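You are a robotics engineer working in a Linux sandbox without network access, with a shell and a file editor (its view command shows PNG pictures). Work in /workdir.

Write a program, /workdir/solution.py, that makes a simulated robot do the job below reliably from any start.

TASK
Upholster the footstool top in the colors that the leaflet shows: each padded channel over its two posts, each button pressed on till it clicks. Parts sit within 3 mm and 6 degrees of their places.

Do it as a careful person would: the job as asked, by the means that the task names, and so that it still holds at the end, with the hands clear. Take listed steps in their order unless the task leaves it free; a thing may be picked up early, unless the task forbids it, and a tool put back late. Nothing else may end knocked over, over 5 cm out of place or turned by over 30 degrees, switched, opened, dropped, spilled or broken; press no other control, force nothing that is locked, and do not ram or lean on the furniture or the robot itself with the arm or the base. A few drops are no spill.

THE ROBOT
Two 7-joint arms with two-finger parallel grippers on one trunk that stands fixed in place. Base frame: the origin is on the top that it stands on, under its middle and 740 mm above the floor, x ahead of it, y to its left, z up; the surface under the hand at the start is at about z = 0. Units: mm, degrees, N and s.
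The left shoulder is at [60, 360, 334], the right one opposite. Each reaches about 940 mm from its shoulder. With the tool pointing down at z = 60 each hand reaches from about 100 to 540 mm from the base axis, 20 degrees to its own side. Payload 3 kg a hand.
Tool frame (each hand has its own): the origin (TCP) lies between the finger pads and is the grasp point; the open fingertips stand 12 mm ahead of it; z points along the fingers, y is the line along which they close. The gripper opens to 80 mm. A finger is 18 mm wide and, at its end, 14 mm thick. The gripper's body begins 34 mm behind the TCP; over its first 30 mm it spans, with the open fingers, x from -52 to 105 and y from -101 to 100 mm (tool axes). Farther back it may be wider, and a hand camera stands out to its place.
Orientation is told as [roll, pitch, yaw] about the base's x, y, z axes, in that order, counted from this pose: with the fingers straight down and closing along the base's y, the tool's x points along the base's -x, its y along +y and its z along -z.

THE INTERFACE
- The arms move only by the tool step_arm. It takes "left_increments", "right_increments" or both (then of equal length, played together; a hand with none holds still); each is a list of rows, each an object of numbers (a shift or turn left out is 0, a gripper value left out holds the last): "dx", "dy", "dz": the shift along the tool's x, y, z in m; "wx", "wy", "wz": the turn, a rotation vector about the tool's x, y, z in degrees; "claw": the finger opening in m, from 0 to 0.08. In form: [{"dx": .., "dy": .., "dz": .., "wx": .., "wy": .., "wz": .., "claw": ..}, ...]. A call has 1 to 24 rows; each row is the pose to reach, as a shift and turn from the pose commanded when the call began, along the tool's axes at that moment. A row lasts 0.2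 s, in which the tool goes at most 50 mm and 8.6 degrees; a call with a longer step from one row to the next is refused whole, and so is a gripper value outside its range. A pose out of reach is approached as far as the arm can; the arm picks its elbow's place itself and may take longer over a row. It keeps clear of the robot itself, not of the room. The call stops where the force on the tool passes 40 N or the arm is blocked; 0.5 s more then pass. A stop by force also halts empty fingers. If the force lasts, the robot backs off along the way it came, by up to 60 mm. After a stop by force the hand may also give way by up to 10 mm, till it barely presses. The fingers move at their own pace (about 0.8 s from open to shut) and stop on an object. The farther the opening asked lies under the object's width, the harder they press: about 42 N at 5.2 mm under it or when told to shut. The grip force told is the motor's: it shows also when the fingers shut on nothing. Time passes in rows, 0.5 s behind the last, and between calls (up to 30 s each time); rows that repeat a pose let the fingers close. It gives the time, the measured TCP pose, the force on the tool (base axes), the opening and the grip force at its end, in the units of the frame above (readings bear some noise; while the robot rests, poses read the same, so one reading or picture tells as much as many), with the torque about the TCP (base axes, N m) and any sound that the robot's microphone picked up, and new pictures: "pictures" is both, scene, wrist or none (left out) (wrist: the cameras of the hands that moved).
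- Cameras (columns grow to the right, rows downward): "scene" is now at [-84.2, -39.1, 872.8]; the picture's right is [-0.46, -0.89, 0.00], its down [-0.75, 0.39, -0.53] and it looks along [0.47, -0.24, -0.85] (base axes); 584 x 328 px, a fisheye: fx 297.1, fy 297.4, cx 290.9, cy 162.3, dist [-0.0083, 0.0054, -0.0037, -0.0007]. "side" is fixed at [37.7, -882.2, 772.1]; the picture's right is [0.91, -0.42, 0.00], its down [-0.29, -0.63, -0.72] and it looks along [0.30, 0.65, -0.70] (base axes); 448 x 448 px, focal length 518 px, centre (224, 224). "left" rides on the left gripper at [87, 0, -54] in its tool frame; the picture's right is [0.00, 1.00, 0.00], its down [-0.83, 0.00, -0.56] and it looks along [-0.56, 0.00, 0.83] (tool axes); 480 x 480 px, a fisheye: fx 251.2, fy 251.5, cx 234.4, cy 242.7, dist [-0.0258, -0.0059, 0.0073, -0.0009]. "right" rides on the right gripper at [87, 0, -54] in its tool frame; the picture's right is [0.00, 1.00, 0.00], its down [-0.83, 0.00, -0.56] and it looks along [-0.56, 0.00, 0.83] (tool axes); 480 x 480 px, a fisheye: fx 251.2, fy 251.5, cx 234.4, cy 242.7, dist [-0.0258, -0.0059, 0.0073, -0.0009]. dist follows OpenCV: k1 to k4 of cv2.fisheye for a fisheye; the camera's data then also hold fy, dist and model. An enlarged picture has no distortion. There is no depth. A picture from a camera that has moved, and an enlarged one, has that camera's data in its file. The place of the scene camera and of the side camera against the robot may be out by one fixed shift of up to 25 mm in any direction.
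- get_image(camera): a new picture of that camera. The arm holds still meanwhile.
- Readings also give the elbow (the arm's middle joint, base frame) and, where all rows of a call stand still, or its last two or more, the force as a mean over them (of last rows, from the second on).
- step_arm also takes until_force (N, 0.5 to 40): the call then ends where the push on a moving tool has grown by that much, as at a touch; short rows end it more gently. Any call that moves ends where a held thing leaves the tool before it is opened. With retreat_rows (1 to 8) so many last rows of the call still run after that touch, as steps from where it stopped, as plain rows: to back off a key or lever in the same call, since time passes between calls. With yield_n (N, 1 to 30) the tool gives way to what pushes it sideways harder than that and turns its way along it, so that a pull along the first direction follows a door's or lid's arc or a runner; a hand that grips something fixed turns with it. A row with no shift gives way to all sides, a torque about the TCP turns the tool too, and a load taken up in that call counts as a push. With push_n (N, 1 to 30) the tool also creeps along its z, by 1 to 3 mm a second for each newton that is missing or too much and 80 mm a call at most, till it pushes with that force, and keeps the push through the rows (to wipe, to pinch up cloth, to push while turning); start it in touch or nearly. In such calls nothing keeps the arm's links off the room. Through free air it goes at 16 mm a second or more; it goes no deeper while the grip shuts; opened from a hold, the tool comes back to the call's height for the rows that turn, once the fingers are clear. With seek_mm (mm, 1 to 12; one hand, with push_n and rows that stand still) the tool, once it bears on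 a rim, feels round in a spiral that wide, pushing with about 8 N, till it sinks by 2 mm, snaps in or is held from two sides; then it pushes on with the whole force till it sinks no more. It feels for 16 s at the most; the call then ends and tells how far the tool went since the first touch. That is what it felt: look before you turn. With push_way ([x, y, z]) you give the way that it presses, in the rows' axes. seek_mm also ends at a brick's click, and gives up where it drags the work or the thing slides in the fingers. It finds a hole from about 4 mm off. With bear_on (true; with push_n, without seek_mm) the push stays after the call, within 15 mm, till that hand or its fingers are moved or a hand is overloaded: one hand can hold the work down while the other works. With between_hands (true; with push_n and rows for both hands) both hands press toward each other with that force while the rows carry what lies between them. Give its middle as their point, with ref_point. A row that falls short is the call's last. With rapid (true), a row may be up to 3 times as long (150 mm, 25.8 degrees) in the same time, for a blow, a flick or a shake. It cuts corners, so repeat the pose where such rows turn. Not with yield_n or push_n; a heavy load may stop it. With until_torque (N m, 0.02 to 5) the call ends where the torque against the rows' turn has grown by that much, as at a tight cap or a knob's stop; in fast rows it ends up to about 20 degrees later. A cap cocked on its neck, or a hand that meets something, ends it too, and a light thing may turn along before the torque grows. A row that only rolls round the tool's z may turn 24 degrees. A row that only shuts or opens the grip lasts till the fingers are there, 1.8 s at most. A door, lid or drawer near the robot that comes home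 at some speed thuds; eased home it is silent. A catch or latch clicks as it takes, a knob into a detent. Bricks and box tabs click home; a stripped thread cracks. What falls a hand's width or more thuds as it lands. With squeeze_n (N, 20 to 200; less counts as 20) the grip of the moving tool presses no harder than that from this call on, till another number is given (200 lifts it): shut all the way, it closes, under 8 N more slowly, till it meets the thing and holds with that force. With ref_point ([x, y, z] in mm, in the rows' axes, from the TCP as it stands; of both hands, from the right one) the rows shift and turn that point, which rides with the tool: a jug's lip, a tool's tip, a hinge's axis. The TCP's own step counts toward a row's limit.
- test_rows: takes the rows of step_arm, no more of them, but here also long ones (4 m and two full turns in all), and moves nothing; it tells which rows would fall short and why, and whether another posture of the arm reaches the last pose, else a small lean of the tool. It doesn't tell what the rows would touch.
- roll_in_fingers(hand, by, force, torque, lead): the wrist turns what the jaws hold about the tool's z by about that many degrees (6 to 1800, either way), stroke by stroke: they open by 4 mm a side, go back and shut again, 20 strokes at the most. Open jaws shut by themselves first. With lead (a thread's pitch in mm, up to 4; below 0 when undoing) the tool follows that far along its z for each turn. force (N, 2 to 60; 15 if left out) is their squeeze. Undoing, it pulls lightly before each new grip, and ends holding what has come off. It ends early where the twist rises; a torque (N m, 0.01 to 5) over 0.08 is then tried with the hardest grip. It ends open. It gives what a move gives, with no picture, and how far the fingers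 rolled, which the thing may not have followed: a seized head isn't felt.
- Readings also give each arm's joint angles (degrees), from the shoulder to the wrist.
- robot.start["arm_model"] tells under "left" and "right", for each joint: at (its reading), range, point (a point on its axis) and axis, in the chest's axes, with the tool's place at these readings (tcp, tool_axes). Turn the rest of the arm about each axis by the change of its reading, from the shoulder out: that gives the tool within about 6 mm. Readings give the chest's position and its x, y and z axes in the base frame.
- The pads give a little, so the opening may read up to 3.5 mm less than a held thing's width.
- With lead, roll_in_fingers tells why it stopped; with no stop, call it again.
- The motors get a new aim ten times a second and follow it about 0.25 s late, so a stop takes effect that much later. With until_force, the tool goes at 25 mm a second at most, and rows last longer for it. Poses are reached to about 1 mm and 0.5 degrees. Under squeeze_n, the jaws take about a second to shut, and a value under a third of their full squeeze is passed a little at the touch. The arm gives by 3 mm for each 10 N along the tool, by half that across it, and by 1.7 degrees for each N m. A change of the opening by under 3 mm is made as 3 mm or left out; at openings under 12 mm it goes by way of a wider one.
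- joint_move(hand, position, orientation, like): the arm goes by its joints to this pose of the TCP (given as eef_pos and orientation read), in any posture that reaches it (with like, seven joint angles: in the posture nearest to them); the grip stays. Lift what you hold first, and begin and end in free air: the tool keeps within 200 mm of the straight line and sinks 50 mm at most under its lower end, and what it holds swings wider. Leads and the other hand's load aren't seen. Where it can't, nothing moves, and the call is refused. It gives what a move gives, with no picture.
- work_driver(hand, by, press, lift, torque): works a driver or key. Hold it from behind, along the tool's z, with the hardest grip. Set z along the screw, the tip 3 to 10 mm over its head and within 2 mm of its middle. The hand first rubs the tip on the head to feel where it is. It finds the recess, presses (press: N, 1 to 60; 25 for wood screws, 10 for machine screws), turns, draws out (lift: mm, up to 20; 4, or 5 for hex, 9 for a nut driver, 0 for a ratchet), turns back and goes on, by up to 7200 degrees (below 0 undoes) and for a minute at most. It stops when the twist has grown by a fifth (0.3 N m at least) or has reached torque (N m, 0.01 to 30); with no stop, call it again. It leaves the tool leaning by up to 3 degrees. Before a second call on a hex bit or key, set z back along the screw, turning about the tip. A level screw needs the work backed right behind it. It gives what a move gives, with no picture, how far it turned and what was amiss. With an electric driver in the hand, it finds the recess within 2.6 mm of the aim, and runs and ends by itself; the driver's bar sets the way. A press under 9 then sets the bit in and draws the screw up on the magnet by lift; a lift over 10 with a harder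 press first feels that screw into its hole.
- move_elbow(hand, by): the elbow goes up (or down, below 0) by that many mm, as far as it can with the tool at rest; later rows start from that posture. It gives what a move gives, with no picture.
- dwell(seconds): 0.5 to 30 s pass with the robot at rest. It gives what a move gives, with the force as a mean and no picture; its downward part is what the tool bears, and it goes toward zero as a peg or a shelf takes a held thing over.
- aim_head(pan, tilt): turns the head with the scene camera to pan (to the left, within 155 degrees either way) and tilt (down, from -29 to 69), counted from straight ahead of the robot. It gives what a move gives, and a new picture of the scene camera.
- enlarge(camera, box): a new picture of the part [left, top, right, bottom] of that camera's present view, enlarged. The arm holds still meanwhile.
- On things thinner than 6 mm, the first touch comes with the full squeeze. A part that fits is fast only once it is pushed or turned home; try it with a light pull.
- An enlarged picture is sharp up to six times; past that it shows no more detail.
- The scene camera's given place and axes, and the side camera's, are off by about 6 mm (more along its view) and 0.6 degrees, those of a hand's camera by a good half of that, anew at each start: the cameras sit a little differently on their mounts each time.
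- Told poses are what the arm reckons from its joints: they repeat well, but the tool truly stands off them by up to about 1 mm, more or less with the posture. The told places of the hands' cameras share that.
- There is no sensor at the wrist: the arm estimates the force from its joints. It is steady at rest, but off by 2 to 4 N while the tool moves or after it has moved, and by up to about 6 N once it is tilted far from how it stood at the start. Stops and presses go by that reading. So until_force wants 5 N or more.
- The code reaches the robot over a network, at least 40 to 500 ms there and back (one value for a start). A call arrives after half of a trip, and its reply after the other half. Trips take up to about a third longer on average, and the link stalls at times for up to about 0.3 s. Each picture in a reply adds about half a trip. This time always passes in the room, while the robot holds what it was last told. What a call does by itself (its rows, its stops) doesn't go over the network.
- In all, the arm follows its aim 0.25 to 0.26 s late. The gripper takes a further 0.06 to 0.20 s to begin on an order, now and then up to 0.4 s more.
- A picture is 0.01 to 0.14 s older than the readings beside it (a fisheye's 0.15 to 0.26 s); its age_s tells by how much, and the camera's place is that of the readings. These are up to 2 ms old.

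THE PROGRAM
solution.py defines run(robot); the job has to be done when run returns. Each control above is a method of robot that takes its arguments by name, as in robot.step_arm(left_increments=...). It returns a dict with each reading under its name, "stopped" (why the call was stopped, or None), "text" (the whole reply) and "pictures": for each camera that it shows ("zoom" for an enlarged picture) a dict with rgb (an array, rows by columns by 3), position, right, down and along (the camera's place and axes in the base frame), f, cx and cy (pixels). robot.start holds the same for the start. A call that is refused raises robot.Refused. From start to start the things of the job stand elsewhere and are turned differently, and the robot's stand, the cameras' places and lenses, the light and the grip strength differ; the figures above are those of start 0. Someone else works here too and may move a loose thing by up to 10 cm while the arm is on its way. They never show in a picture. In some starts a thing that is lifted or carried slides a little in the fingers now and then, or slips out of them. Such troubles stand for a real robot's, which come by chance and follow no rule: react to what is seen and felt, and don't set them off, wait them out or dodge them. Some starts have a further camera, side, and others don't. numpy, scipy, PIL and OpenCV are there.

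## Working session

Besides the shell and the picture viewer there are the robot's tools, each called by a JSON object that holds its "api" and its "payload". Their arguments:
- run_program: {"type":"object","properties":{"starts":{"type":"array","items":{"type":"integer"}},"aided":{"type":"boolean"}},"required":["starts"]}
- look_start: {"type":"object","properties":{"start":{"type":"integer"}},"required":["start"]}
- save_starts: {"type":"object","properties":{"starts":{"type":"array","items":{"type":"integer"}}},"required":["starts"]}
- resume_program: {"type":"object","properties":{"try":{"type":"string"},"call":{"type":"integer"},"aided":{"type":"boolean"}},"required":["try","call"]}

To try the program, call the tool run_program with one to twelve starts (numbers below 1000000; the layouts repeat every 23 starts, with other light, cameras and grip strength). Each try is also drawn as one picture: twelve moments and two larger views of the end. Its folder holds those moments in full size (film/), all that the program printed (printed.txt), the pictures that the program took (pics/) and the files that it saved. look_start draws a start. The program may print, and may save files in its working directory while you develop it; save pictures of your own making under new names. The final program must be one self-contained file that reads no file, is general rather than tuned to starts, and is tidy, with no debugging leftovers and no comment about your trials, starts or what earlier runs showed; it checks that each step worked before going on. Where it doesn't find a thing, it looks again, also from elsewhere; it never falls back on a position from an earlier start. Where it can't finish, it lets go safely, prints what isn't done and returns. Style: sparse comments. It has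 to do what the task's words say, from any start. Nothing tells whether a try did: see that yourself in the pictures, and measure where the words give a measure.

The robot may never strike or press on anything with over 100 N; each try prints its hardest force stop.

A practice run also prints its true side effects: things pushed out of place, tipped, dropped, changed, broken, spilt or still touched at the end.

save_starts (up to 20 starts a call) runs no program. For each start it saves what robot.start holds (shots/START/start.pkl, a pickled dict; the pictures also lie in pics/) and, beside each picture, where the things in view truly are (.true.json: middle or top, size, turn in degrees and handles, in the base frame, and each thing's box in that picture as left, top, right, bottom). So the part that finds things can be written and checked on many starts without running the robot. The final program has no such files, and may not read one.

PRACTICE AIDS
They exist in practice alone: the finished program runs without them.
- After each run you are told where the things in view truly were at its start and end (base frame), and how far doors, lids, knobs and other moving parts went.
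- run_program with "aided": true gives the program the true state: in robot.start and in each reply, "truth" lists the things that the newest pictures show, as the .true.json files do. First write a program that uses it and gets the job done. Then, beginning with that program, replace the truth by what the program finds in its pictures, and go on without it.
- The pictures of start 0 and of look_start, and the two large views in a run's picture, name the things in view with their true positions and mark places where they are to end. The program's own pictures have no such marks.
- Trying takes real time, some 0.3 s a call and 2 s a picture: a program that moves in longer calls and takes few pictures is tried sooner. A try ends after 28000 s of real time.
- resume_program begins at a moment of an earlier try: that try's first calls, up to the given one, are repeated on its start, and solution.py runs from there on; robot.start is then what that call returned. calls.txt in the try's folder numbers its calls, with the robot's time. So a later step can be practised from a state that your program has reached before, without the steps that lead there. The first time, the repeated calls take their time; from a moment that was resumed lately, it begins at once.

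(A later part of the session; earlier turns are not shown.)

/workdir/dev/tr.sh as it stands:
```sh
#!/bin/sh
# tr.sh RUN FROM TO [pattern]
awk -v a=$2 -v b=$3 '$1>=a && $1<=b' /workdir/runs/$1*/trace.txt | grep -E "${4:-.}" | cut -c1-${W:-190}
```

```bash
cd /workdir && sed -n 1,400p src/f_job.py
```

```text
class Pilot:
    """Moves the arms about, clear of what is on the bench."""

    def __init__(self, robot):
        self.rig, self.bench = Rig(robot), Bench()
        self.arms = self.rig.arms
        self.barred = []

    def space(self, arm, spot=None, opening=None, load=None, taking=None, placing=False):
        """With a spot, the other arm is taken to be parked for work there."""
        rig, bench, other = self.rig, self.bench, self.rig.other(arm)
        q = rig.angles(other) if spot is None else parking(other, spot, rig.angles(other))
        centres, radii = other.balls(q[None], other.riding(rig.width(other), other.held))
        blocks, work = bench.fixtures() + bench.loose(taking) + bench.unsure(), bench.work()
        if not placing:
            blocks, work = blocks + work, [taking.block()] if taking else []
        return Space(arm, blocks, (centres[0], radii), opening or rig.width(arm), load or arm.held, work)

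    def way(self, arm, goals, load, opening, limit=50, stretch=25, **purpose):
        goals = np.array([goal for goal in goals if not any(
            arm is who and apart(goal, T) < radius and np.abs(goal - T)[:3, :3].max() < .2
            for who, T, radius in self.barred)])
        if len(goals):
            spot = goals[:, :3, 3].mean(0)
            way = self.space(arm, spot, opening, load, **purpose).way(goals, self.rig.angles(arm), limit, stretch)
            return way and replace(way, spot=spot)

    def bar(self, arm, goal):
        """Rules the pose out; if one near it has failed before, its surroundings too."""
        again = any(arm is who and apart(goal, T) < 30 for who, T, _ in self.barred)
        self.barred.append((arm, goal, 30 if again else 2))

    def leave(self, arm):
        """Back out to free air."""
        if arm.way_out:
            legs, arm.way_out = arm.way_out, arm.way_out[-1:]
            self.rig.move(arm, *legs, step=15, hold=0)
            arm.way_out = []

    def go(self, arm, q):
        self.leave(arm)
        if np.abs(self.rig.angles(arm) - q).max() < .02:
            return
        for ease in (0, 0, 4, 6):
            route = self.space(arm).route(self.rig.angles(arm), q, ease)
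            if route and all(self.rig.follow(arm, node) for node in route):
                return
        raise NoRoute(f'the {arm.name} arm finds no clear route')

    def travel(self, arm, q, spot):
        """To the posture, for work at the spot; the other arm makes room first."""
        rig, other = self.rig, self.rig.other(arm)
        self.leave(arm)
        wait = parking(other, spot, rig.angles(other))
        if np.abs(rig.angles(other) - wait).max() > .1:
            if self.space(other).free(wait[None]) < 0 or apart(rig.pose(arm), frame(other.points[0])) < 330:
                self.go(arm, PARKED[0])
            self.go(other, wait)
        self.go(arm, q)
        rig.call('dwell', seconds=.5)

    def enter(self, arm, way):
        try:
            self.travel(arm, way.q, way.spot)
            if not self.rig.reaches(arm, way.near, way.goal):
                raise NoRoute(f'the {arm.name} arm would fall short')
        except NoRoute:
            self.bar(arm, way.goal)
            raise

    def reach_any(self, options, spot):
        """Goes to the first (arm, posture) that has a route; gives that arm, or None."""
        for arm, q in options[:3]:
            with suppress(NoRoute):
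                self.travel(arm, q, spot)
                return arm

    def visit(self, arm, poses):
        """Goes to one of the poses in free air, if it can."""
        postures = self.space(arm, poses[0][:3, 3]).postures(poses, self.rig.angles(arm), 12)[0]
        return self.reach_any([(arm, q) for q in postures], poses[0][:3, 3])


class Observer(Pilot):
    """Finds things with the cameras on the hands."""
    OVERVIEWS = ((260, -40, 410), 22), ((300, 120, 410), -25), ((300, -200, 410), 20), ((380, 0, 410), 70)
    AROUND = np.r_[[(0, 0, 0)], ring(230, 0, 4)]

    def __init__(self, robot):
        super().__init__(robot)
        self.design, self.missed = None, []
        self.sighted = [arm for arm in self.arms if not overexposed(arm.picture)] or self.arms

    def look(self, arm):
        if arm in self.sighted:
            view = self.rig.view(arm)
            self.bench.note(view)
            return view

    def get_bearings(self):
        rig, bench, views = self.rig, self.bench, []
        for arm in self.arms:
            pose = rig.pose(arm)
            rig.move(arm, shifted(pose, (0, 0, max(0, 410 - pose[2, 3]))), step=35)
        views += [rig.view(arm) for arm in self.sighted]
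        for arm, (position, yaw) in itertools.product(self.sighted, self.OVERVIEWS):
            if self.visit(arm, [tool(position, yaw, -5)]):
                views.append(rig.view(arm))
                leaflet, fit = find_leaflet(views[-1:])
                board, match = find_board(views[-1:])
                if fit > .75 and match > .6:
                    bench.leaflet, bench.board, bench.wall = leaflet, board, find_wall(views, leaflet)[0]
                    break
        else:
            raise Trouble('the leaflet and the board are not both in sight')
        close = {}
        for arm in 2 * self.sighted:
            close[arm] = close.get(arm) or self.calibrate(arm)
        if not any(close.values()):
            raise Trouble('no camera makes out the posts')
        self.sighted = [arm for arm in close if close[arm]]
        views = sum(close.values(), [view for view in views if view.arm in self.sighted]) + self.read_leaflet()
        facing = [v for v in views if apply(inverse(face_of(bench.leaflet)), v.eye)[2] > 100]
        bench.leaflet = find_leaflet(facing, bench.leaflet)[0]
        bench.wall = find_wall(views, bench.leaflet)[0]
        for view in views:
            bench.note(view)

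    def view_over(self, arm, height, turns, shift=0):
        """Takes a view from over the board, with the hand turned away from all earlier turns; or None."""
        yaws = [yaw for yaw in range(0, 360, 20) if all(abs((yaw - used + 180) % 360 - 180) > 35 for used in turns)]
        poses = [tool((*self.bench.board[:2, 3], height), yaw) @ frame((shift, 0, 0)) for yaw in yaws]
        if poses and self.visit(arm, poses):
            turns.append(yaw_of(self.rig.pose(arm)))
            return self.rig.view(arm)

    def calibrate(self, arm):
        """Finds how the hand's camera sits, from views of the posts at several heights and turns; gives those views."""
        bench, views = self.bench, []
        for lift in (0, 25, 50):
            turns = []
            views += [view for height, shift in ((260, 0), (135, -60), (135, 20), (90, 0), (135, -40), (190, -30))
                      if (view := self.view_over(arm, height + lift, turns, shift))]
            if len(views) < 4:
                continue
            board = find_board(views, (), find_board(views[-1:], (), bench.board, 120)[0], 10)[0]
            for reach in (12, 4):
                tips = [tip for view in views for tip in find_tips(view, board, bench.open_posts(), reach)[0]]
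                board, errors = fit_board(tips, board, 5, arm) if len(tips) >= 15 else (board, [9])
            if np.percentile(errors, 80) < 1.3:
                bench.board = board
                return views
            arm.correction, views = frame(), []
        return []

    def refind_board(self):
        bench, turns = self.bench, []
        for height, arm in itertools.product((230, 300, 170), self.sighted):
            view = self.view_over(arm, height, turns)
            if view:
                known = bench.board
                for guess in (known, find_board([view], bench.fitted(), known, 130)[0]):
                    bench.board = guess
                    if bench.track([view], 12, 3) and bench.track([view], 4, 1):
                        bench.board_moved = False
                        return bench.note(view)
                bench.board = known
        raise Trouble('the board is not in sight')

    def read_leaflet(self):
        """Reads the colours from close by; gives the views."""
        bench, views = self.bench, []
        for x, y, z in ((100, -110, 240), (0, -120, 280), (140, -160, 300), (60, -200, 330), (150, -90, 220)):
            poses = [bench.leaflet @ tool((x, y, z), 90 + turn, -15) for turn in (0, -20, 20)]
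            arm = next((arm for arm in self.sighted[::-1] if self.visit(arm, poses)), None)
            if arm:
                views.append(self.rig.view(arm))
                self.design = read_design(views[-1], find_leaflet(views[-1:], bench.leaflet)[0])
                if self.design:
                    return views
        raise Trouble('the leaflet cannot be read')

    def vantage(self, spot, poses, worth):
        """Goes to that of the tool poses whose view is worth most; gives the arm, or None."""
        rig, options = self.rig, []
        for arm in self.sighted:
            space, now = self.space(arm, spot), rig.angles(arm)
            q, index = space.postures(poses[space.hand(poses, TRANSIT).min(-1) > 2], now, 3)
            for q in q[np.sort(np.unique(index, return_index=True)[1])][:40]:
                effort = 3 + is_parked(now) + space.effort(q[None], now)[0]
                options.append((worth(rig.preview(arm, q)) / effort, arm, q))
        options.sort(key=lambda option: -option[0])
        return self.reach_any([(arm, q) for value, arm, q in options if value > 0], spot)

    def lookouts(self, spot):
        """Poses of the tool over the spot, or as near to it as a camera gets."""
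        ray = min(((spot - arm.points[0]) * (1, 1, 0) for arm in self.sighted), key=np.linalg.norm)
        centre = spot - unit(ray) * max(0, np.linalg.norm(ray) - 720)
        return np.array([tool(centre + (*rng.normal(0, 130, 2), rng.uniform(180, 330)), rng.uniform(0, 360),
                              rng.normal(0, 10)) for _ in range(150)])

    def scout(self):
        """Takes the look that promises most."""
        bench = self.bench
        for _ in range(4):
            worth = bench.wanted()
            cells, worth = bench.CELLS[worth > worth.max() / 100], worth[worth > worth.max() / 100]
            spots = cells[rng.choice(len(cells), 30, p=worth / worth.sum())]
            spot = max(spots, key=lambda spot: worth[np.linalg.norm(cells - spot, axis=1) < 200].sum())
            arm = self.vantage(spot, self.lookouts(spot), lambda view: worth @ bench.chances(view, cells))
            bench.unseen[np.linalg.norm(bench.CELLS - spot, axis=1) < 150] *= .6
            if arm:
                return self.look(arm)
        raise Trouble('there is nowhere to look from')

    def locate(self, kind, colour):
        """The known parts of that sort, the surest first; looks around until there is one."""
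        for looks in range(14):
            parts = sorted((p for p in self.bench.parts if (p.kind, p.colour) == (kind, colour)), key=lambda p: -p.score)
            if parts and parts[0].score > .3 - .03 * looks:
                return [p for p in parts if p.score > parts[0].score / 4]
            self.scout()
        self.bench.upset(Part(kind, colour, self.bench.board))
        raise Trouble(f'no {colour} {kind} is in sight')

    def watch(self, part):
        """Corrects the part's pose from above, for a hand that may have to take it unseen."""
        bench, rim, spot = self.bench, apply(part.pose, SHAPE[part.kind][::9]), part.pose[:3, 3]
        arm = self.vantage(spot, self.lookouts(spot), lambda view: view.faces(spot) * bench.chances(view, rim).min()
                           / np.linalg.norm(view.eye - spot) ** 3)
        if arm:
            known, part.score = part.score, 0
            self.look(arm)
            if not part.score:
                part.score = known
                bench.lose(part)
                raise Trouble(f'the {part} is not where it was')
            part.score = max(part.score, known)
        return part

    def survey(self, spot, radius, distance):
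        """Up to three views of the ground within that radius of the spot, from different sides."""
        views, solids = [], self.bench.solids()

        def worth(view):
            ray = view.eye - spot
            new = min([np.linalg.norm(unit(ray) - unit(v.eye - spot)) for v in views] + [.8])
            shown = view.sees(spot + ring(radius, 8), solids).mean()
            return view.faces(spot) * shown * (new - .15) * min(1, distance / np.linalg.norm(ray)) ** 2

        for _ in range(3):
            poses = []
            for side, steep, far in rng.uniform((0, 48, .95), (360, 70, 1.4), (160, 3)):
                pose = tool((0, 0, 0), side + 180 + rng.normal(0, 25), rng.normal(0, 12))
                eye = spot + apply(frame(yaw=side, pitch=-steep), (far * distance, 0, 0))
                poses.append(shifted(pose, eye - apply(pose, self.arms[0].mount[:3, 3])))
            arm = self.vantage(spot, np.array(poses), worth)
            if not arm:
                break
            views.append(self.rig.view(arm))
        return views

    def examine(self, part):
        """Finds how a stray part lies, looking further afield if need be; tells whether it was found."""
        bench, kind, passed = self.bench, part.kind, []

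        def find(views, spot, reach):
            if len(views) < 2:
                return None, 0
            supports, fixtures = bench.work() + bench.loose(), MAST + FEET + bench.fixtures() + passed
            return find_fallen(views, kind, part.colour, spot, reach, supports, fixtures)

        for spot in (*part.pose[:2, 3], 42) + self.AROUND:
            views = self.survey(spot, 100, 250) if distances(bench.fixtures(), spot).min() > 0 else []
            for _ in range(3):
                pose, score = find(views, spot, 160)
                if score < .27:
                    break
                middle = centred(kind, pose)[:3, 3]
                close = self.survey(middle, *((12, 140) if kind == 'button' else (70, 190)))
                exact, score = find((close + views)[:max(3, len(close))], middle, 24 if kind == 'button' else 40)
                if score > .4 - .02 * len(passed):
                    part.pose, part.score = exact, 1.
                    for view in views[-1:] + close[-1:]:
                        bench.note(view)
                    return True
                passed.append(Part(kind, part.colour, pose).block())
            if bench.accounted(kind, part.colour):
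                break
        return False

    def sight(self, arm, part, reach):
        """Looks at the part from close by and corrects its pose."""
        bench, planned, view = self.bench, part.pose, self.look(arm)
        for guess in (planned, part.pose) if part in bench.parts else ():
            if part.kind == 'channel':
                pose = find_channel(view, guess, part.colour, reach, [(reach, reach, 4, reach / 2, .1)])
            else:
                pose = find_button(view, guess, part.colour, grid(*[np.arange(-reach, reach, .4)] * 2).reshape(-1, 3))
            if pose is not None:
                turn = (yaw_of(pose) - yaw_of(planned) + 90) % 180 - 90 if part.kind == 'channel' else 0
                part.pose, part.score = frame((*pose[:2, 3], 0), yaw_of(planned) + turn), 2.5
                if abs(pose[2, 3]) < 2.2:
                    return
                bench.upset(part)
                raise Trouble(f'the {part} does not lie as it should')
        bench.lose(part)
        if any(apart(planned, pose) < 15 for pose in self.missed):
            bench.upset(part)
        self.missed.append(planned)
        raise Trouble(f'the {part} is not where it was')

    def check_load(self, arm, view, lifted=True):
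        """Measures how the part sits in the fingers; once lifted, it may have slid down in them."""
        held, hand = arm.held, self.rig.pose(arm)
        pose = hand @ held.pose
        if held.kind == 'channel':
            spreads = [(.3, .7, .7, .3, 1), (.3, 2, 4, .3, 6)] if lifted else [(.3, 5, .2, .3, .1), (.3, 5, 3, .3, 4)]
            pose = find_channel(view, pose, held.colour, 8, spreads)
        else:
            shifts = [grid(np.arange(-1, 1.1, .25), np.arange(-7, 7, .15))] + [
                grid(np.arange(-1, 1.1, .5), np.arange(-.6, .7, .3), -down) for down in np.arange(3, 11, .3) if lifted]
            shifts = np.concatenate([some.reshape(-1, 3) for some in shifts]) @ pose[:3, :3].T
            pose = find_button(view, pose, held.colour, shifts, hand[:3, 1])
        if pose is None:
            raise Trouble(f'the {held} has shifted in the fingers')
        held.pose = inverse(hand) @ pose


class Handler(Observer):
    """Takes parts up and puts them down."""

    def __init__(self, robot):
        super().__init__(robot)
        self.costs = {}

    def placing(self, arm, grip, seat):
        """The cost of bringing a part to its seat in that grip; None if it can't be done."""
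        pose, load = self.bench.board @ seat, grip.load()
        key = arm.name, grip, tuple(np.round(pose[:2, 3] / 5)), len(self.barred)
        if key not in self.costs:
            way = self.way(arm, tool_goals(pose, load), load, grip.opening, placing=True)
            self.costs[key] = way and way.cost
        return self.costs[key]

    def takers(self, kind, seat):
        """For each arm that gets a part to the seat: the least cost, the arm and the grip; the cheapest first."""
        found = []
        for arm in self.sighted:
            best = 50, arm, None
            for grip in GRIPS[kind]:
                if grip.places and not grip.side and 2 * grip.penalty + .3 < min([best[0]] + [f[0] + 3 for f in found]):
                    cost = self.placing(arm, grip, seat)
                    if cost and cost + 2 * grip.penalty < best[0]:
                        best = cost + 2 * grip.penalty, arm, grip
            found.append(best)
        return sorted((f for f in found if f[2]), key=lambda f: f[0])

    def plan(self, part, seat, detour):
        """The cheapest way to take the part, and whether it can go straight on to its seat from that grip."""
        best, limit = None, np.inf
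        for grip, arm in itertools.product(GRIPS[part.kind], self.arms):
            blind, load = arm not in self.sighted, grip.load(swept=False)
            grip = replace(grip, slack=12 * blind)
            base, places = grip.penalty + .25 * is_parked(self.rig.angles(arm)) + 8 * blind, grip.places and not blind
            spare = min(50, limit - base - (min(detour, grip.penalty + .1) if places else detour))
            way = spare > .2 and self.way(arm, tool_goals(part.pose, load), load, grip.opening, spare, taking=part)
            if way:
                onward = places and self.placing(arm, replace(grip, side=0), seat)
                rest = min(detour, onward + grip.penalty) if onward else detour
                if base + way.cost + rest < limit:
                    best, limit = (arm, grip, way, rest < detour), base + way.cost + rest
        return best

    def approach(self, arm, way, opening):
        self.leave(arm)
        if abs(self.rig.width(arm) - opening) > 1.5:
            self.rig.jaws(arm, opening)
        self.enter(arm, way)

    def home_in(self, arm, part, way):
        """From the gate to just over the part, by sight; gives the corrected way."""
        if arm not in self.sighted:
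            return way
        planned = part.pose
        for reach in (14, 6):
            self.sight(arm, part, reach)
            near, goal = (part.pose @ inverse(planned) @ T for T in (way.near, way.goal))
            slack = self.space(arm, taking=part).hand(np.array([near, goal]), CLOSE).min()
            if slack < -1 or apart(goal, way.goal) > 25:
                raise Trouble(f'the {part} calls for another approach')
            arm.way_out = [way.gate]
            if reach > 6:
                self.rig.move(arm, near, step=12, hold=2)
        return replace(way, near=near, goal=goal)

    def descend(self, arm, part, way, short):
        arm.way_out = [way.near, way.gate]
```

```bash
cd /workdir && sed -n 400,770p src/f_job.py
```

```text
        arm.way_out = [way.near, way.gate]
        self.rig.move(arm, way.near, way.goal, step=5, until_force=9)
        if np.linalg.norm((self.rig.pose(arm) - way.goal)[:3, 3]) > short:
            self.bar(arm, way.goal)
            raise Trouble(f'the hand does not get down to the {part}')

    def grasp(self, arm, part, least, most):
        rig, opening = self.rig, self.rig.width(arm)
        rig.jaws(arm, 0)
        if not least < rig.width(arm) < most:
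            rig.jaws(arm, opening)
            raise Trouble(f'the grip on the {part} is wrong')

    def pick(self, arm, part, grip, way):
        rig, width = self.rig, SIZE[part.kind][0]
        self.approach(arm, way, grip.opening)
        self.descend(arm, part, self.home_in(arm, part, way), 2.5)
        self.grasp(arm, part, width - 4.3, width + 1.7)
        self.bench.take(part)
        in_hand = inverse(rig.pose(arm)) @ part.pose
        arm.held = grip.load(part.colour)
        arm.held.pose[[0, 2], 3] = in_hand[[0, 2], 3]
        if arm in self.sighted:
            self.check_load(arm, rig.view(arm), lifted=False)
        self.leave(arm)

    def plan_nudge(self, part):
        """The arm, the way, the opening and the slide that bring the part to where there is most room for a grip."""
        def runs_into(blocks, slide):
            track = [replace(part, pose=shifted(part.pose, share * slide)).balls() for share in (0, .5, 1)]
            gaps = [(distances(blocks, balls[:, :3]).min(1) - balls[:, 3]).min() for balls in track]
            return min(gaps) < min(0, gaps[0] - 2)

        solids, loose, options = self.bench.solids(), self.bench.loose(part), []
        grips = np.array([tool_goals(part.pose, Grip(part.kind, lean).load()) for lean in (0, -28, 45)])
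        for arm in self.arms:
            spaces = {opening: self.space(arm, part.pose[:3, 3], opening, taking=part) for opening in (1, 80)}
            jaws = self.space(arm, part.pose[:3, 3], OPENING[part.kind], taking=part)
            cramped = jaws.hand(grips, CLOSE)[..., :3].min(-1).max()
            for turn, length, ways in SLIDES[part.kind]:
                start = part.pose @ frame(yaw=turn)
                slide = length * start[:3, 1]
                room = jaws.hand(shifted(grips, slide), CLOSE)[..., :3].min(-1).max()
                if room < min(0, cramped + 2) or runs_into(solids, slide):
                    continue
                drawback = 20 * runs_into(solids + loose, slide) - min(room, 8) / 2
                for opening, poses in ways.items():
                    goals, off_centre = start @ poses, poses[:, 0, 3] / (10 if part.kind == 'button' else 20)
                    costs = np.maximum(spaces[opening].squeeze(goals), spaces[opening].squeeze(shifted(goals, slide)))
                    costs += drawback + off_centre ** 2
                    options += [(costs[k], arm, goals[k], opening, slide) for k in np.argsort(costs)[:4] if costs[k] < 50]
        for _, arm, goal, opening, slide in sorted(options, key=lambda option: option[0])[:60]:
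            way = self.way(arm, [goal], None, opening, taking=part)
            if way:
                return arm, way, opening, slide

    def nudge(self, part):
        """Slides a part that no hand can grip along the mat, with one finger."""
        rig, plan = self.rig, self.plan_nudge(part)
        if not plan:
            self.barred.clear()
            self.scout()
            raise Trouble(f'no hand gets at the {part}')
        arm, way, opening, slide = plan
        self.approach(arm, way, opening)
        way = self.home_in(arm, part, way)
        self.descend(arm, part, way, 2.5)
        rig.move(arm, shifted(way.goal, slide), step=5, until_force=12)
        moved = (rig.pose(arm) - way.goal)[:3, 3] * (1, 1, 0)
        part.pose, part.score = shifted(part.pose, moved - 4 * unit(moved)), .5
        arm.way_out = [shifted(T, moved - 4 * unit(moved)) for T in (way.goal, way.near)] + [way.gate]
        self.leave(arm)
        self.look(arm)

    def plan_rescue(self, part):
        """The arm, the way and the opening for taking a stray part so that it can be set down more upright."""
        goals, drawbacks, widths = holds(part)
        loads = [Part(part.kind, part.colour, inverse(goal) @ part.pose) for goal in goals]
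        riding = self.arms[0].riding(OPENING[part.kind])
        drawbacks, options = drawbacks + [uprighting(load, riding)[0].min() for load in loads], []
        for arm, opening in itertools.product(self.arms, (76, 66, 48) if part.kind == 'channel' else (40, 33)):
            costs = drawbacks + ramp(opening - widths, 14, 6) + .25 * is_parked(self.rig.angles(arm))
            tight = self.space(arm, part.pose[:3, 3], opening, taking=part).squeeze(goals)
            options += [(costs[k] + tight[k], costs[k], k, arm, opening)
                        for k in np.flatnonzero(np.isfinite(tight) & (opening - widths > 6))]
        best, limit, tried = None, 60, set()
        for least, cost, k, arm, opening in sorted(options, key=lambda option: option[0]):
            key = arm.name, *np.round(goals[k][:3, :3].ravel(), 2), *np.round(goals[k][:2, 3] / 20)
            if least + .3 < limit and key not in tried and len(tried) < (60 if best else 400):
                tried.add(key)
                way = self.way(arm, goals[k:k + 1], loads[k], opening, limit - cost, 45, taking=part)
                if way:
                    best, limit = (arm, way, opening), cost + way.cost
        return best

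    def rescue(self, part):
        """Takes a stray part up and lays it on the mat, as nearly upright as one move gets it."""
        rig, bench = self.rig, self.bench
        plan = self.plan_rescue(part)
        if not plan:
            self.barred.clear()
            bench.upset(part)
            raise Trouble(f'no hand gets at the {part}')
        arm, way, opening = plan
        self.approach(arm, way, opening)
        bench.upset(part)
        self.descend(arm, part, way, 3.5)
        self.grasp(arm, part, *((26, 62) if part.kind == 'channel' else (21, 29)))
        bench.strays.remove(part)
        part.pose, arm.held = inverse(rig.pose(arm)) @ part.pose, part
        part.pose[1, 3] -= centred(part.kind, part.pose)[1, 3]
        rig.move(arm, way.near, step=6, hold=0, until_force=22)
        if np.linalg.norm((rig.pose(arm) - way.near)[:3, 3]) > 8:
            self.bar(arm, way.goal)
            bench.upset(self.release(arm))
            raise Trouble(f'the {part} is caught')
        bench.upset(self.set_down(arm))

    def release(self, arm):
        part = self.rig.unhand(arm)
        self.rig.jaws(arm, self.rig.width(arm) + 9)
        return part

    def landing(self, arm, takers):
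        """The best way to lay the held part on the mat, and its pose there; with takers, for one of them."""
        held, opening = arm.held, self.rig.width(arm) + 9
        spots = self.bench.free_spots(held.kind, self.rig.pose(arm)[:3, 3])
        best, limit = None, 50
        for extra, tipped in [(0, frame())] if takers else releases(held, arm.riding(opening)):
            for rank, spot in enumerate(spots):
                cost = extra + rank / 6
                if cost + 1 > limit:
                    break
                way = self.way(arm, tool_goals(spot, held, tipped), held, opening, limit - cost, 25 if takers else 45)
                if way and takers:
                    cost += min((least - takers[0][0] + onward.cost for least, taker, grip in takers if (
                        onward := self.way(taker, tool_goals(spot, grip.load()), grip.load(), grip.opening))), default=99)
                if way and cost + way.cost < limit:
                    best, limit = (way, spot), cost + way.cost
        return best

    def set_down(self, arm, takers=()):
        """Lays the held part on the mat, and gives it."""
        rig = self.rig
        for _ in range(4):
            landing = self.landing(arm, takers)
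            if not landing:
                self.scout()
                continue
            way, spot = landing
            self.enter(arm, way)
            self.look(arm)
            if distances(self.bench.work() + self.bench.loose(), replace(arm.held, pose=spot).balls()[:, :3]).min() > 22:
                arm.way_out = [way.near, way.gate]
                above = way.near if takers else shifted(way.goal, (0, 0, 20))
                rig.move(arm, way.near, above, step=12, hold=0)
                rig.move(arm, shifted(way.goal, (0, 0, -1)), step=3, until_force=7)
                part = self.release(arm)
                part.pose = levelled(part.pose) if takers else spot
                self.leave(arm)
                return part
        raise Trouble(f'there is no room to lay the {arm.held} down')

    def fetch(self, kind, colour, seat):
        """Takes such a part in a grip that suits the seat; gives the arm."""
        for detour in (2, 6, 50, 50):
            parts, takers = self.locate(kind, colour), self.takers(kind, seat)
            if not takers:
                self.barred.clear()
                raise Trouble(f'no hand gets the {colour} {kind} to its place')
            if self.sighted != self.arms:
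                parts = [self.watch(parts[0])]
            for part in parts:
                if plan := self.plan(part, seat, takers[0][0] + detour):
                    break
            else:
                self.nudge(parts[0])
                continue
            arm, grip, way, direct = plan
            self.pick(arm, part, grip, way)
            if direct:
                return arm
            self.bench.add(self.set_down(arm, takers))
        raise Trouble(f'no grip on the {colour} {kind} suits its place')

    def line_up(self, arm, seat, height):
        """Brings the held part over the seat, by sight; gives the tool's pose for the seat."""
        rig, bench, views = self.rig, self.bench, []
        for _ in range(5):
            views.append(rig.view(arm))
            self.check_load(arm, views[-1])
            bench.board_moved = not bench.track(views[-2:])
            if bench.board_moved and len(views) > 1:
                raise Trouble('the posts are not where they were')
            aim = bench.board @ seat @ inverse(arm.held.pose)
            hover = shifted(aim, (0, 0, height - seat[2, 3]))
            if np.linalg.norm((hover - rig.pose(arm))[:3, 3]) < 2.5 and not bench.board_moved:
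                return aim
            if self.space(arm, placing=True).hand(np.array([hover, aim]), CLOSE).min() < -2:
                raise Trouble('the board calls for another approach')
            arm.way_out = [shifted(aim, (0, 0, 70))]
            rig.move(arm, hover, step=12, hold=2)
        raise Trouble(f'the {arm.held} does not settle over its place')

    def lower(self, arm, aim, enough):
        """Lowers the held part till it bears on something; gives the height of its underside."""
        rig, last = self.rig, np.inf
        for force in (7, 9, 12, 15):
            now = rig.pose(arm)
            start = shifted(aim, (0, 0, now[2, 3] - aim[2, 3])) if force == 7 else now
            rig.move(arm, start, shifted(start, (0, 0, aim[2, 3] - 1 - start[2, 3])), step=3, until_force=force)
            height = (rig.pose(arm) @ arm.held.pose)[2, 3]
            if height < enough or height > last - .4:
                break
            last = height
        return height

    def thread(self, arm, seat):
        """Lowers the held part onto its posts and lets go; gives it."""
        rig, bench, held = self.rig, self.bench, arm.held
        for _ in range(5):
            if way := self.way(arm, tool_goals(bench.board @ seat, held), held, OPENING[held.kind], placing=True):
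                break
        else:
            raise Trouble(f'the {held} cannot be brought to its place in this grip')
        self.enter(arm, way)
        seat = seat @ frame(yaw=yaw_of(inverse(bench.board) @ way.goal @ held.pose))
        height, threaded = (TIP_Z + 8, 38) if held.kind == 'channel' else (TIP_Z + 24, 46.5)
        tried = []
        for step in FEELS:
            offset = min(tried, key=lambda entry: entry[0])[1] + step if tried else step
            if any(np.linalg.norm(offset - old) < .5 for _, old in tried):
                continue
            aim = self.line_up(arm, seat, height)
            aim = shifted(aim, (aim @ held.pose)[:3, :2] @ offset)
            arm.way_out = [shifted(aim, (0, 0, 70))]
            rig.move(arm, shifted(aim, (0, 0, TIP_Z + 6 - seat[2, 3])), step=8, hold=0)
            reached = self.lower(arm, aim, threaded)
            if reached < threaded:
                return bench.upset(self.release(arm))
            tried.append((reached + .3 * np.linalg.norm(offset), offset))
            rig.move(arm, shifted(aim, (0, 0, height - seat[2, 3])), step=10, hold=2)
        raise Trouble(f'the {held} does not go on')

    def press(self, arm, top, force):
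        """Presses on the point with shut fingers; gives the height at which they stopped."""
        rig = self.rig
        lowest = np.array([(x, 0, FINGERTIP) for x in (-9, 9)])
        goal = rig.pose(arm)
        goal[:3, 3] = top - (0, 0, apply(goal, lowest)[:, 2].min() - goal[2, 3])
        rig.move(arm, shifted(rig.pose(arm), (0, 0, goal[2, 3] + 10 - rig.pose(arm)[2, 3])), step=10, hold=0)
        if rig.width(arm) > 3:
            rig.jaws(arm, 0)
        arm.way_out = [shifted(goal, (0, 0, 50))]
        rig.move(arm, shifted(goal, (0, 0, 6)), step=10, hold=0)
        rig.move(arm, shifted(goal, (0, 0, -4 - force / 3)), step=1.5, hold=0, until_force=force)
        return apply(rig.pose(arm), lowest)[:, 2].min()


class Job(Handler):
    PATIENCE = 5400  # seconds, after which no further step is begun

    def lay_channel(self, slot):
        bench, colour = self.bench, self.design['channel'][slot]
        seat = bench.seat('channel', slot)
        arm = self.fetch('channel', colour, seat)
        part = self.thread(arm, seat)
        self.leave(arm)
        view = self.rig.view(arm)
        bench.confirm(part, slot)
        bench.note(view)
        bench.board_moved = not bench.track([view])
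        if find_tips(view, levelled(bench.board), {2 * slot: True, 2 * slot + 1: True}, 5)[1]:
            bench.channels[slot] = None
            raise Trouble(f'the posts do not show in the {bench.upset(part)}')

    def fit_button(self, post):
        rig, bench, seat = self.rig, self.bench, self.bench.seat('button', post)
        arm = self.fetch('button', self.design['button'][post], seat)
        rig.clicked = False
        part = self.thread(arm, seat)
        top = apply(bench.board @ seat, (0, 0, SIZE['button'][2]))
        for force in (12, 20, 30):
            height = self.press(arm, top, force)
            if rig.clicked or force == 30 and abs(height - top[2]) < 1.2:
                rig.clicked = False
                bench.confirm(part, post)
                return self.leave(arm)
        raise Trouble(f'the {part} does not click')

    def settle(self, part):
        """A stray part is no longer one if it lies upright on the mat or is home on its posts."""
        bench = self.bench
        for number, colour in enumerate(self.design[part.kind]):
            there = colour == part.colour and part.distance(bench.board @ bench.seat(part.kind, number)) < 6
            if there and (part.kind == 'channel' or self.rig.clicked):
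                return bench.confirm(part, number)
        if part.distance(levelled(part.pose)) < 5.5:
            part.pose, part.score = levelled(part.pose), 2.
            bench.strays.remove(part)
            bench.add(part)

    def let_go(self):
        for arm in self.arms:
            self.leave(arm)
            if arm.held:
                self.bench.upset(self.set_down(arm))

    def recover(self):
        """Empties the hands, and gets every stray part upright onto the mat."""
        bench = self.bench
        self.costs = {}
        self.let_go()
        while bench.strays:
            part = min(bench.strays, key=lambda p: p.score)
            if part.score and part.rescues >= 8:
                raise Trouble(f'the {part} cannot be set upright')
            if part.score:
                part.rescues += 1
                self.rescue(part)
            elif self.examine(part):
                self.settle(part)
            else:
                bench.strays.remove(part)
                bench.suspect(part.pose[:3, 3])
        if bench.board_moved:
            self.refind_board()

    def persist(self, step, tries):
        for _ in range(tries):
            try:
                return step()
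            except Slipped as slip:
                print(slip)
                self.bench.upset(slip.part)
            except (Trouble, self.rig.robot.Refused, ValueError, IndexError) as trouble:
                print(trouble)

    def fit(self, kind, number):
        if self.rig.state['time'] > self.PATIENCE:
            return
        self.recover()
        if not self.bench.places(kind)[number]:
            (self.lay_channel if kind == 'channel' else self.fit_button)(number)

    def undone(self):
        return [(kind, number) for kind in SIZE for number, colour in enumerate(self.bench.places(kind)) if not colour]

    def withdraw(self):
        self.let_go()
        for arm in self.arms:
            self.go(arm, PARKED[0])

    def work(self):
        self.persist(self.get_bearings, 3)
        for tries in (6, 6, 6) if self.design else ():
            for kind, number in self.undone():
                if kind == 'channel' or all(self.bench.channels):
                    self.persist(lambda: self.fit(kind, number), tries)
        self.persist(self.withdraw, 4)


def run(robot):
    job = Job(robot)
    job.work()
    undone = [f'{kind} {number + 1}' for kind, number in job.undone()]
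    print('Not done: ' + ', '.join(undone) if undone else 'The footstool top is upholstered.')
```

```bash
cd /workdir && cat src/e_bench.py src/d_rig.py && dev/tr.sh 043_start519 180 232 | cut -c1-260
```

```text
class Bench:
    """What is known of the things on the bench."""
    CELLS = grid(np.arange(-270, 900, 30), np.arange(-810, 811, 30), 7).reshape(-1, 3)

    def __init__(self):
        self.leaflet = self.wall = self.board = None
        self.board_moved = False
        self.channels, self.buttons = [None] * len(SLOTS), [None] * len(POSTS)
        self.parts, self.strays = [], []  # upright on the mat; lying anyhow, with no score until they are found
        self.unseen, self.bare = np.ones(len(self.CELLS)), np.zeros(len(self.CELLS), bool)

    def seat(self, kind, number):
        """In the board's frame."""
        x, y = (SLOTS[number], 0) if kind == 'channel' else POSTS[number, :2]
        return frame((x, y, SEAT_Z[kind]))

    def places(self, kind):
        return self.channels if kind == 'channel' else self.buttons

    def fitted(self):
        """In the board's frame."""
        return [Part(kind, colour, self.seat(kind, number))
                for kind in SIZE for number, colour in enumerate(self.places(kind)) if colour]

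    def open_posts(self):
        return {k: bool(self.channels[k // 2]) for k, colour in enumerate(self.buttons) if not colour}

    def fixtures(self):
        if self.wall is None:
            return [block(frame(), (1200, 0, 0), (2000, 4000, 750))]
        return leaflet_blocks(self.leaflet) + wall_blocks(self.wall)

    def work(self):
        if self.board is None:
            return []
        layers = {'channel': (((0, 0, 11), (55, 171, 26), 10), ((0, 0, 16), (46, 160, 33), 10)),
                  'button': (((0, 0, 7), (28, 28, 16), 13),)}
        return board_blocks(self.board) + [
            block(self.board @ p.pose, *shape) for p in self.fitted() for shape in layers[p.kind]]

    def loose(self, but=None):
        return [p.block() for p in self.parts + self.strays if p is not but and p.score > .2]

    def unsure(self):
        """The room over the board that a stray part may take up."""
        return [block(self.board, (0, 0, 44), (340, 290, 88))] if any(not p.score for p in self.strays) else []

    def upset(self, part):
        """Notes that the part is somewhere near its pose, lying anyhow."""
        part.score = 0
        self.parts = [p for p in self.parts if p is not part]
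        self.strays = [p for p in self.strays if p is not part] + [part]
        return part

    def confirm(self, part, number):
        """Notes that the part is home in that place."""
        self.strays.remove(part)
        self.places(part.kind)[number] = part.colour

    def accounted(self, kind, colour):
        """Whether all the parts of that sort are fitted or well seen."""
        known = [p for p in self.fitted() + self.parts if (p.kind, p.colour) == (kind, colour) and p.score > .5]
        return len(known) >= (1 if kind == 'channel' else 2)

    def solids(self):
        return MAST + FEET + self.fixtures() + [block(self.board, (0, 0, 0), (259, 203, 46))] + [
            p.block(self.board) for p in self.fitted()]

    def track(self, views, reach=6., turn=.5):
        """Corrects the board's pose from its posts; tells whether the views bear it out."""
        board, tips, missing = levelled(self.board), [], []
        for view in views:
            found, lacking = find_tips(view, board, self.open_posts(), reach)
            tips, missing = tips + found, missing + lacking
        errors = np.zeros(0)
        if tips:
            board, errors = fit_board(tips, board, turn, focus=views[-1].tool[:3, 3])
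        agreeing = (errors < 1.4).sum()
        if 2 * agreeing < len(tips) + len(missing):
            return False
        if find_board(views[-1:], self.fitted(), board, 3)[1] < .5 - .08 * min(agreeing, 3):
            return False
        self.board = board
        return True

    def well_seen(self, view, cells):
        near = np.linalg.norm(cells - view.eye, axis=1) < 480
        near[near] = view.sees(cells[near], self.solids())
        return near

    def chances(self, view, cells):
        """For each cell, the chance that a part there is made out; cloth looks pale from a low angle."""
        return .85 * ramp(unit(view.eye - cells)[:, 2], .35, .75) * self.well_seen(view, cells)

    def wanted(self):
        """For each cell, how much a look at it is worth."""
        aside = (apply(inverse(self.leaflet), self.CELLS)[:, :2] + (0, 150)) / (520, 330)
        return self.unseen * np.exp(-(aside ** 4).sum(1)) * (distances(self.solids(), self.CELLS).min(1) > 5)

    def suspect(self, spot):
        self.unseen += 30 * np.exp(-(np.linalg.norm(self.CELLS[:, :2] - spot[:2], axis=1) / 130) ** 2)

    def lose(self, part):
        self.parts = [p for p in self.parts if p is not part]
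        if part.score > .3:
            self.suspect(part.pose[:3, 3])

    def add(self, new):
        """Of two parts in one place only one is real; an eyelet may pass for a button, and grey for cream."""
        def yields(old):
            if old.kind != new.kind:
                return old.kind == 'button'
            return new.score > (min(.5, .7 * old.score) if old.colour == new.colour else old.score)

        rivals = [p for p in self.parts if p.covers(new) or new.covers(p)]
        if all(map(yields, rivals)):
            self.parts = [p for p in self.parts if p not in rivals] + [new]

    def note(self, view):
        solids = self.solids() + [p.block() for p in self.strays if p.score]
        found = [p for p in find_parts(view, solids) if distances(solids, apply(p.pose, (0, 0, 7))).min() > 9]
        for old in list(self.parts):
            new = next((p for p in found if str(p) == str(old) and apart(p.pose, old.pose) < 30), None)
            top = apply(old.pose, grid((-6, 0, 6), (-6, 0, 6), 10).reshape(-1, 3))
            if new:
                found.remove(new)
                if new.score > .7 * old.score or new.score > .5 and apart(new.pose, old.pose) > 10:
                    old.pose, old.score = new.pose, new.score
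            elif self.well_seen(view, top).all() and view.sample(view.like('mat'), top).mean() > .9:
                old.score *= .5
                if np.linalg.norm(top[4] - view.eye) < 300 or old.score < .1:
                    self.lose(old)
        for part in found:
            self.add(part)
        self.unseen *= 1 - self.chances(view, self.CELLS)
        seen = self.well_seen(view, self.CELLS)
        seen[seen] = ~blocked(view.eye, self.CELLS[seen], self.loose())
        if seen.any():
            self.bare[seen] = view.sample(view.like('mat'), self.CELLS[seen] * (1, 1, 0)) > .5

    def take(self, part):
        self.parts.remove(part)
        self.bare |= distances([part.block()], self.CELLS)[:, 0] < 25

    def free_spots(self, kind, near):
        """Poses on bare mat with room around them, the handiest first."""
        turns = [frame(yaw=yaw) for yaw in range(0, 180, 30 if kind == 'channel' else 180)]
        poses = np.array([shifted(turn, cell * (1, 1, 0)) for cell in self.CELLS[self.bare] for turn in turns])
        spine = carried(poses, np.array([(0, y, 7) for y in ((0,) if kind == 'button' else (-65, 0, 65))]))
        unknown = KDTree(self.CELLS[~self.bare]).query(spine)[0] + 8
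        room = np.minimum(distances(self.solids() + self.loose(), spine).min(-1), unknown).min(1) - SIZE[kind][0] / 2
        middles = poses[:, :3, 3]
        open_air = distances(MAST + FEET + self.fixtures(), middles + (0, 0, 60)).min(1)
        way = np.linalg.norm(middles - near, axis=1) + np.linalg.norm(middles - self.board[:3, 3], axis=1)
        chosen = []
        for k in np.argsort(way - 12 * np.minimum(room, 50) - 4 * np.minimum(open_air, 200)):
            if room[k] > 12 and len(chosen) < 40 and all(np.abs(spine[k] - spine[j]).max() > 50 for j in chosen):
                chosen.append(k)
        return poses[chosen]


class Rig:
    """The robot's controls, with its latest readings."""

    def __init__(self, robot):
        self.robot, self.state = robot, dict(robot.start)
        self.arms = [Arm(name, robot.start) for name in ('left', 'right')]
        self.clicked = False

    def call(self, control, **arguments):
        reply = getattr(self.robot, control)(**arguments)
        self.state.update(reply)
        for arm in self.arms:
            if arm.held and (self.width(arm) < 10 or 'left the tool' in str(reply.get('stopped'))):
                raise Slipped(self.unhand(arm))
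        for sound in re.findall('snap|click|pop', str(reply.get('heard'))):
            self.clicked = sound != 'pop'
        return reply

    def unhand(self, arm):
        """Gives the part that the hand no longer holds, at the pose where it left."""
        part, arm.held = arm.held, None
        part.pose = self.pose(arm) @ part.pose
        return part

    def other(self, arm):
        return self.arms[arm is self.arms[0]]

    def pose(self, arm):
        return tool_reading(self.state, arm.name)

    def angles(self, arm):
        return np.radians(self.state[arm.name + '_joint angles'])

    def width(self, arm):
        return self.state[arm.name + '_gripper_width']

    def balls(self, arm):
        riding = arm.riding(self.width(arm), arm.held)
        centres, radii = arm.balls(self.angles(arm)[None], riding)
        centres[0, len(LINK_BALLS):] = carried(self.pose(arm), riding)
        return centres[0], radii

    def path(self, arm, goals, step):
        """Poses along straight legs through the goals."""
        poses = [self.pose(arm)]
        for goal in goals:
            start, leg = poses[-1], motion(inverse(poses[-1]) @ goal)
            count = 1 + int(max(np.linalg.norm(leg[:3]) / step, np.linalg.norm(leg[3:]) / 7))
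            poses += list(start @ motions(np.linspace(0, leg, count + 1)[1:]))
        return poses[1:]

    def rows(self, arm, poses):
        rows = [motion(inverse(self.pose(arm)) @ pose) / (1000, 1000, 1000, 1, 1, 1) for pose in poses]
        return {arm.name + '_increments': [dict(zip(('dx', 'dy', 'dz', 'wx', 'wy', 'wz'), row.tolist())) for row in rows]}

    def move(self, arm, *goals, step=25., hold=1, **options):
        poses = self.path(arm, goals, step) + [goals[-1]] * hold
        for first in range(0, len(poses), 24):
            ahead = motion(inverse(self.pose(arm)) @ poses[first])
            if np.linalg.norm(ahead[:3]) > step + 8 or np.linalg.norm(ahead[3:]) > 8.5:
                raise NoRoute(f'the {arm.name} arm falls short')
            if self.call('step_arm', **self.rows(arm, poses[first:first + 24]), **options)['stopped']:
                break

    def jaws(self, arm, opening):
        self.call('step_arm', **{arm.name + '_increments': [{'claw': min(80., float(opening)) / 1000}]})

    def reaches(self, arm, *goals):
        reply = self.robot.test_rows(**self.rows(arm, self.path(arm, goals, 25.)[:24]))
        return 'fall short' not in reply['text']

    def follow(self, arm, q, halvings=4):
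        """Moves the joints straight to these angles, in pieces where need be; tells whether that was allowed."""
        now = self.angles(arm)
        if is_direct(arm, now, q) and self.hop(arm, q):
            return True
        return halvings > 0 and all(self.follow(arm, end, halvings - 1) for end in ((now + q) / 2, q))

    def hop(self, arm, q):
        goal = arm.forward(q[None])[0]
        angles = Rotation.from_matrix((goal @ DOWN)[:3, :3]).as_euler('xyz', degrees=True)
        try:
            reply = self.call('joint_move', hand=arm.name, position=goal[:3, 3].tolist(),
                              orientation=angles.tolist(), like=np.degrees(q).tolist())
        except self.robot.Refused:
            return False
        if reply['stopped'] and np.linalg.norm(self.pose(arm)[:3, 3] - goal[:3, 3]) > 10:
            raise Trouble(f'the {arm.name} arm was stopped: {reply["stopped"]}')
        return True

    def seen_from(self, arm, picture, hand, own):
        behind = len(LINK_BALLS) + np.arange(len(CAMERA_BALLS))
        balls = [np.concatenate([np.delete(a, behind, 0), b]) for a, b in zip(own, self.balls(self.other(arm)))]
        return View(picture, arm, hand, balls)

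    def preview(self, arm, q):
        """Tells what the camera would have in sight from that posture."""
        centres, radii = arm.balls(q[None], arm.riding(self.width(arm)))
        return self.seen_from(arm, arm.picture, arm.forward(q[None])[0], (centres[0], radii))

    def view(self, arm):
        picture = self.call('get_image', camera=arm.name)['pictures'][arm.name]
        return self.seen_from(arm, picture, self.pose(arm), self.balls(arm))
 186  328.6       POSTURE [-2.0, -73.0, 2.0, 161.0, 153.0, -30.0, -107.0] [-6.0, -73.0, 1.0, 160.0, 158.0, -29.0, -115.0]
 188  333.6       POSTURE [43.0, 4.0, -12.0, 171.0, 115.0, -16.0, -27.0] [54.0, 4.0, -23.0, 170.0, 118.0, -16.0, -30.0]
 192  336.4    view 47 (293.8 341.8 55.4 y63.0 t10.2)
 192  336.4   sight -> cream button(314.2 336.2 0.0 y63.2 t0.0)2.50
 194  339.0    view 48 (293.1 342.7 40.7 y63.4 t9.9)
 194  339.0   sight -> cream button(315.0 336.2 0.0 y63.2 t0.0)2.50
 195  341.7      ! step_arm stopped in row 7 (left hand): the arm was blocked (forearm on somethin None [295.5, 340.9, 23.6] [1.0, 1.0, 1.0]
 195  341.7 PRINT the hand does not get down to the cream button
 196  343.3 fit_button 1
 196  343.3  pick left cream button(315.0 336.2 0.0 y63.2 t0.0)2.50 grip-10/4/-22 way6.1(297.1 349.7 16.1 y63.2 t10.0)[0.0, 0.0, 15.0][62.0, 12.0, -26.0, 170.0, 100.0, -5.0, 0.0]
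 197  350.3   enter left way6.1(297.1 349.7 16.1 y63.2 t10.0)[0.0, 0.0, 15.0][62.0, 12.0, -26.0, 170.0, 100.0, -5.0, 0.0]
 201  352.9    view 49 (295.3 345.8 55.7 y63.2 t10.1)
 201  352.9   sight -> cream button(314.2 335.8 0.0 y63.2 t0.0)2.50
 203  355.5    view 50 (294.5 345.4 40.5 y63.2 t10.1)
 203  355.5   sight -> cream button(314.2 335.8 0.0 y63.2 t0.0)2.50
 204  358.3      ! step_arm stopped in row 7 (left hand): the arm was blocked (forearm on somethin None [296.0, 347.4, 20.1] [1.0, 1.0, 4.0]
 204  358.3 PRINT the hand does not get down to the cream button
 205  359.9 fit_button 1
 205  359.9  pick left cream button(314.2 335.8 0.0 y63.2 t0.0)2.50 grip0/4/22 way7.3(292.4 330.6 14.7 y-86.8 t0.0)[-25.0, 0.0, 55.0][-69.0, 26.0, 94.0, 168.0, 116.0, -29.0, -180.0]
 206  365.4   enter left way7.3(292.4 330.6 14.7 y-86.8 t0.0)[-25.0, 0.0, 55.0][-69.0, 26.0, 94.0, 168.0, 116.0, -29.0, -180.0]
 209  373.7       POSTURE [-16.0, 2.0, 51.0, 165.0, 140.0, -28.0, -128.0] [-24.0, 2.0, 59.0, 165.0, 140.0, -28.0, -127.0]
 210  375.8       POSTURE [-58.0, 20.0, 84.0, 166.0, 124.0, -25.0, -177.0] [-61.0, 24.0, 87.0, 167.0, 117.0, -28.0, -170.0]
 214  378.3    view 51 (267.2 330.5 95.2 y-86.7 t0.2)
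 214  378.3   sight -> cream button(314.6 335.4 0.0 y63.2 t0.0)2.50
 216  381.6    view 52 (293.0 330.7 39.7 y-87.1 t0.2)
 216  381.6   sight -> cream button(314.2 335.4 0.0 y63.2 t0.0)2.50
 219  386.2   view 53 (292.2 330.0 14.1 y-86.6 t0.0)
 219  386.2   check_load -> cream button(5.6 -0.0 14.1 y90.0 t0.0)1.00
 220  388.9  set_down left [[0.12 left grip0/0/0] [0.16 right grip0/0/0]]
 220  388.9   enter left way0.7(211.2 84.6 14.1 y-78.0 t0.0)[0.0, 0.0, 50.0][121.0, -6.0, -68.0, 170.0, -26.0, 14.0, 1.0]
 222  393.8       POSTURE [-103.0, 12.0, 141.0, 168.0, 134.0, -30.0, -181.0] [-112.0, 10.0, 149.0, 167.0, 138.0, -29.0, -185.0]
 223  395.6       REFUSED joint_move it found no way there; nothing moved [-78.0, 5.0, 158.0, 170.0, 134.0, -17.0, -164.0] [22.0, -1.0, 45.0, 170.0, 54.0, -2.0, -81.0]
 225  400.9       POSTURE [-1.0, -0.0, 69.0, 169.0, 59.0, -2.0, -85.0] [22.0, -1.0, 45.0, 170.0, 54.0, -2.0, -81.0]
 229  407.0   view 54 (210.9 84.6 89.5 y-78.1 t0.1)
 231  412.9      ! step_arm stopped in row 10 (left hand): the force on the tool changed by as muc None [211.3, 84.8, 13.9] [1.0, 0.0, 3.0]
 232  414.6   release -> cream button(210.1 90.3 -0.2 y-168.0 t0.4)1.00
```

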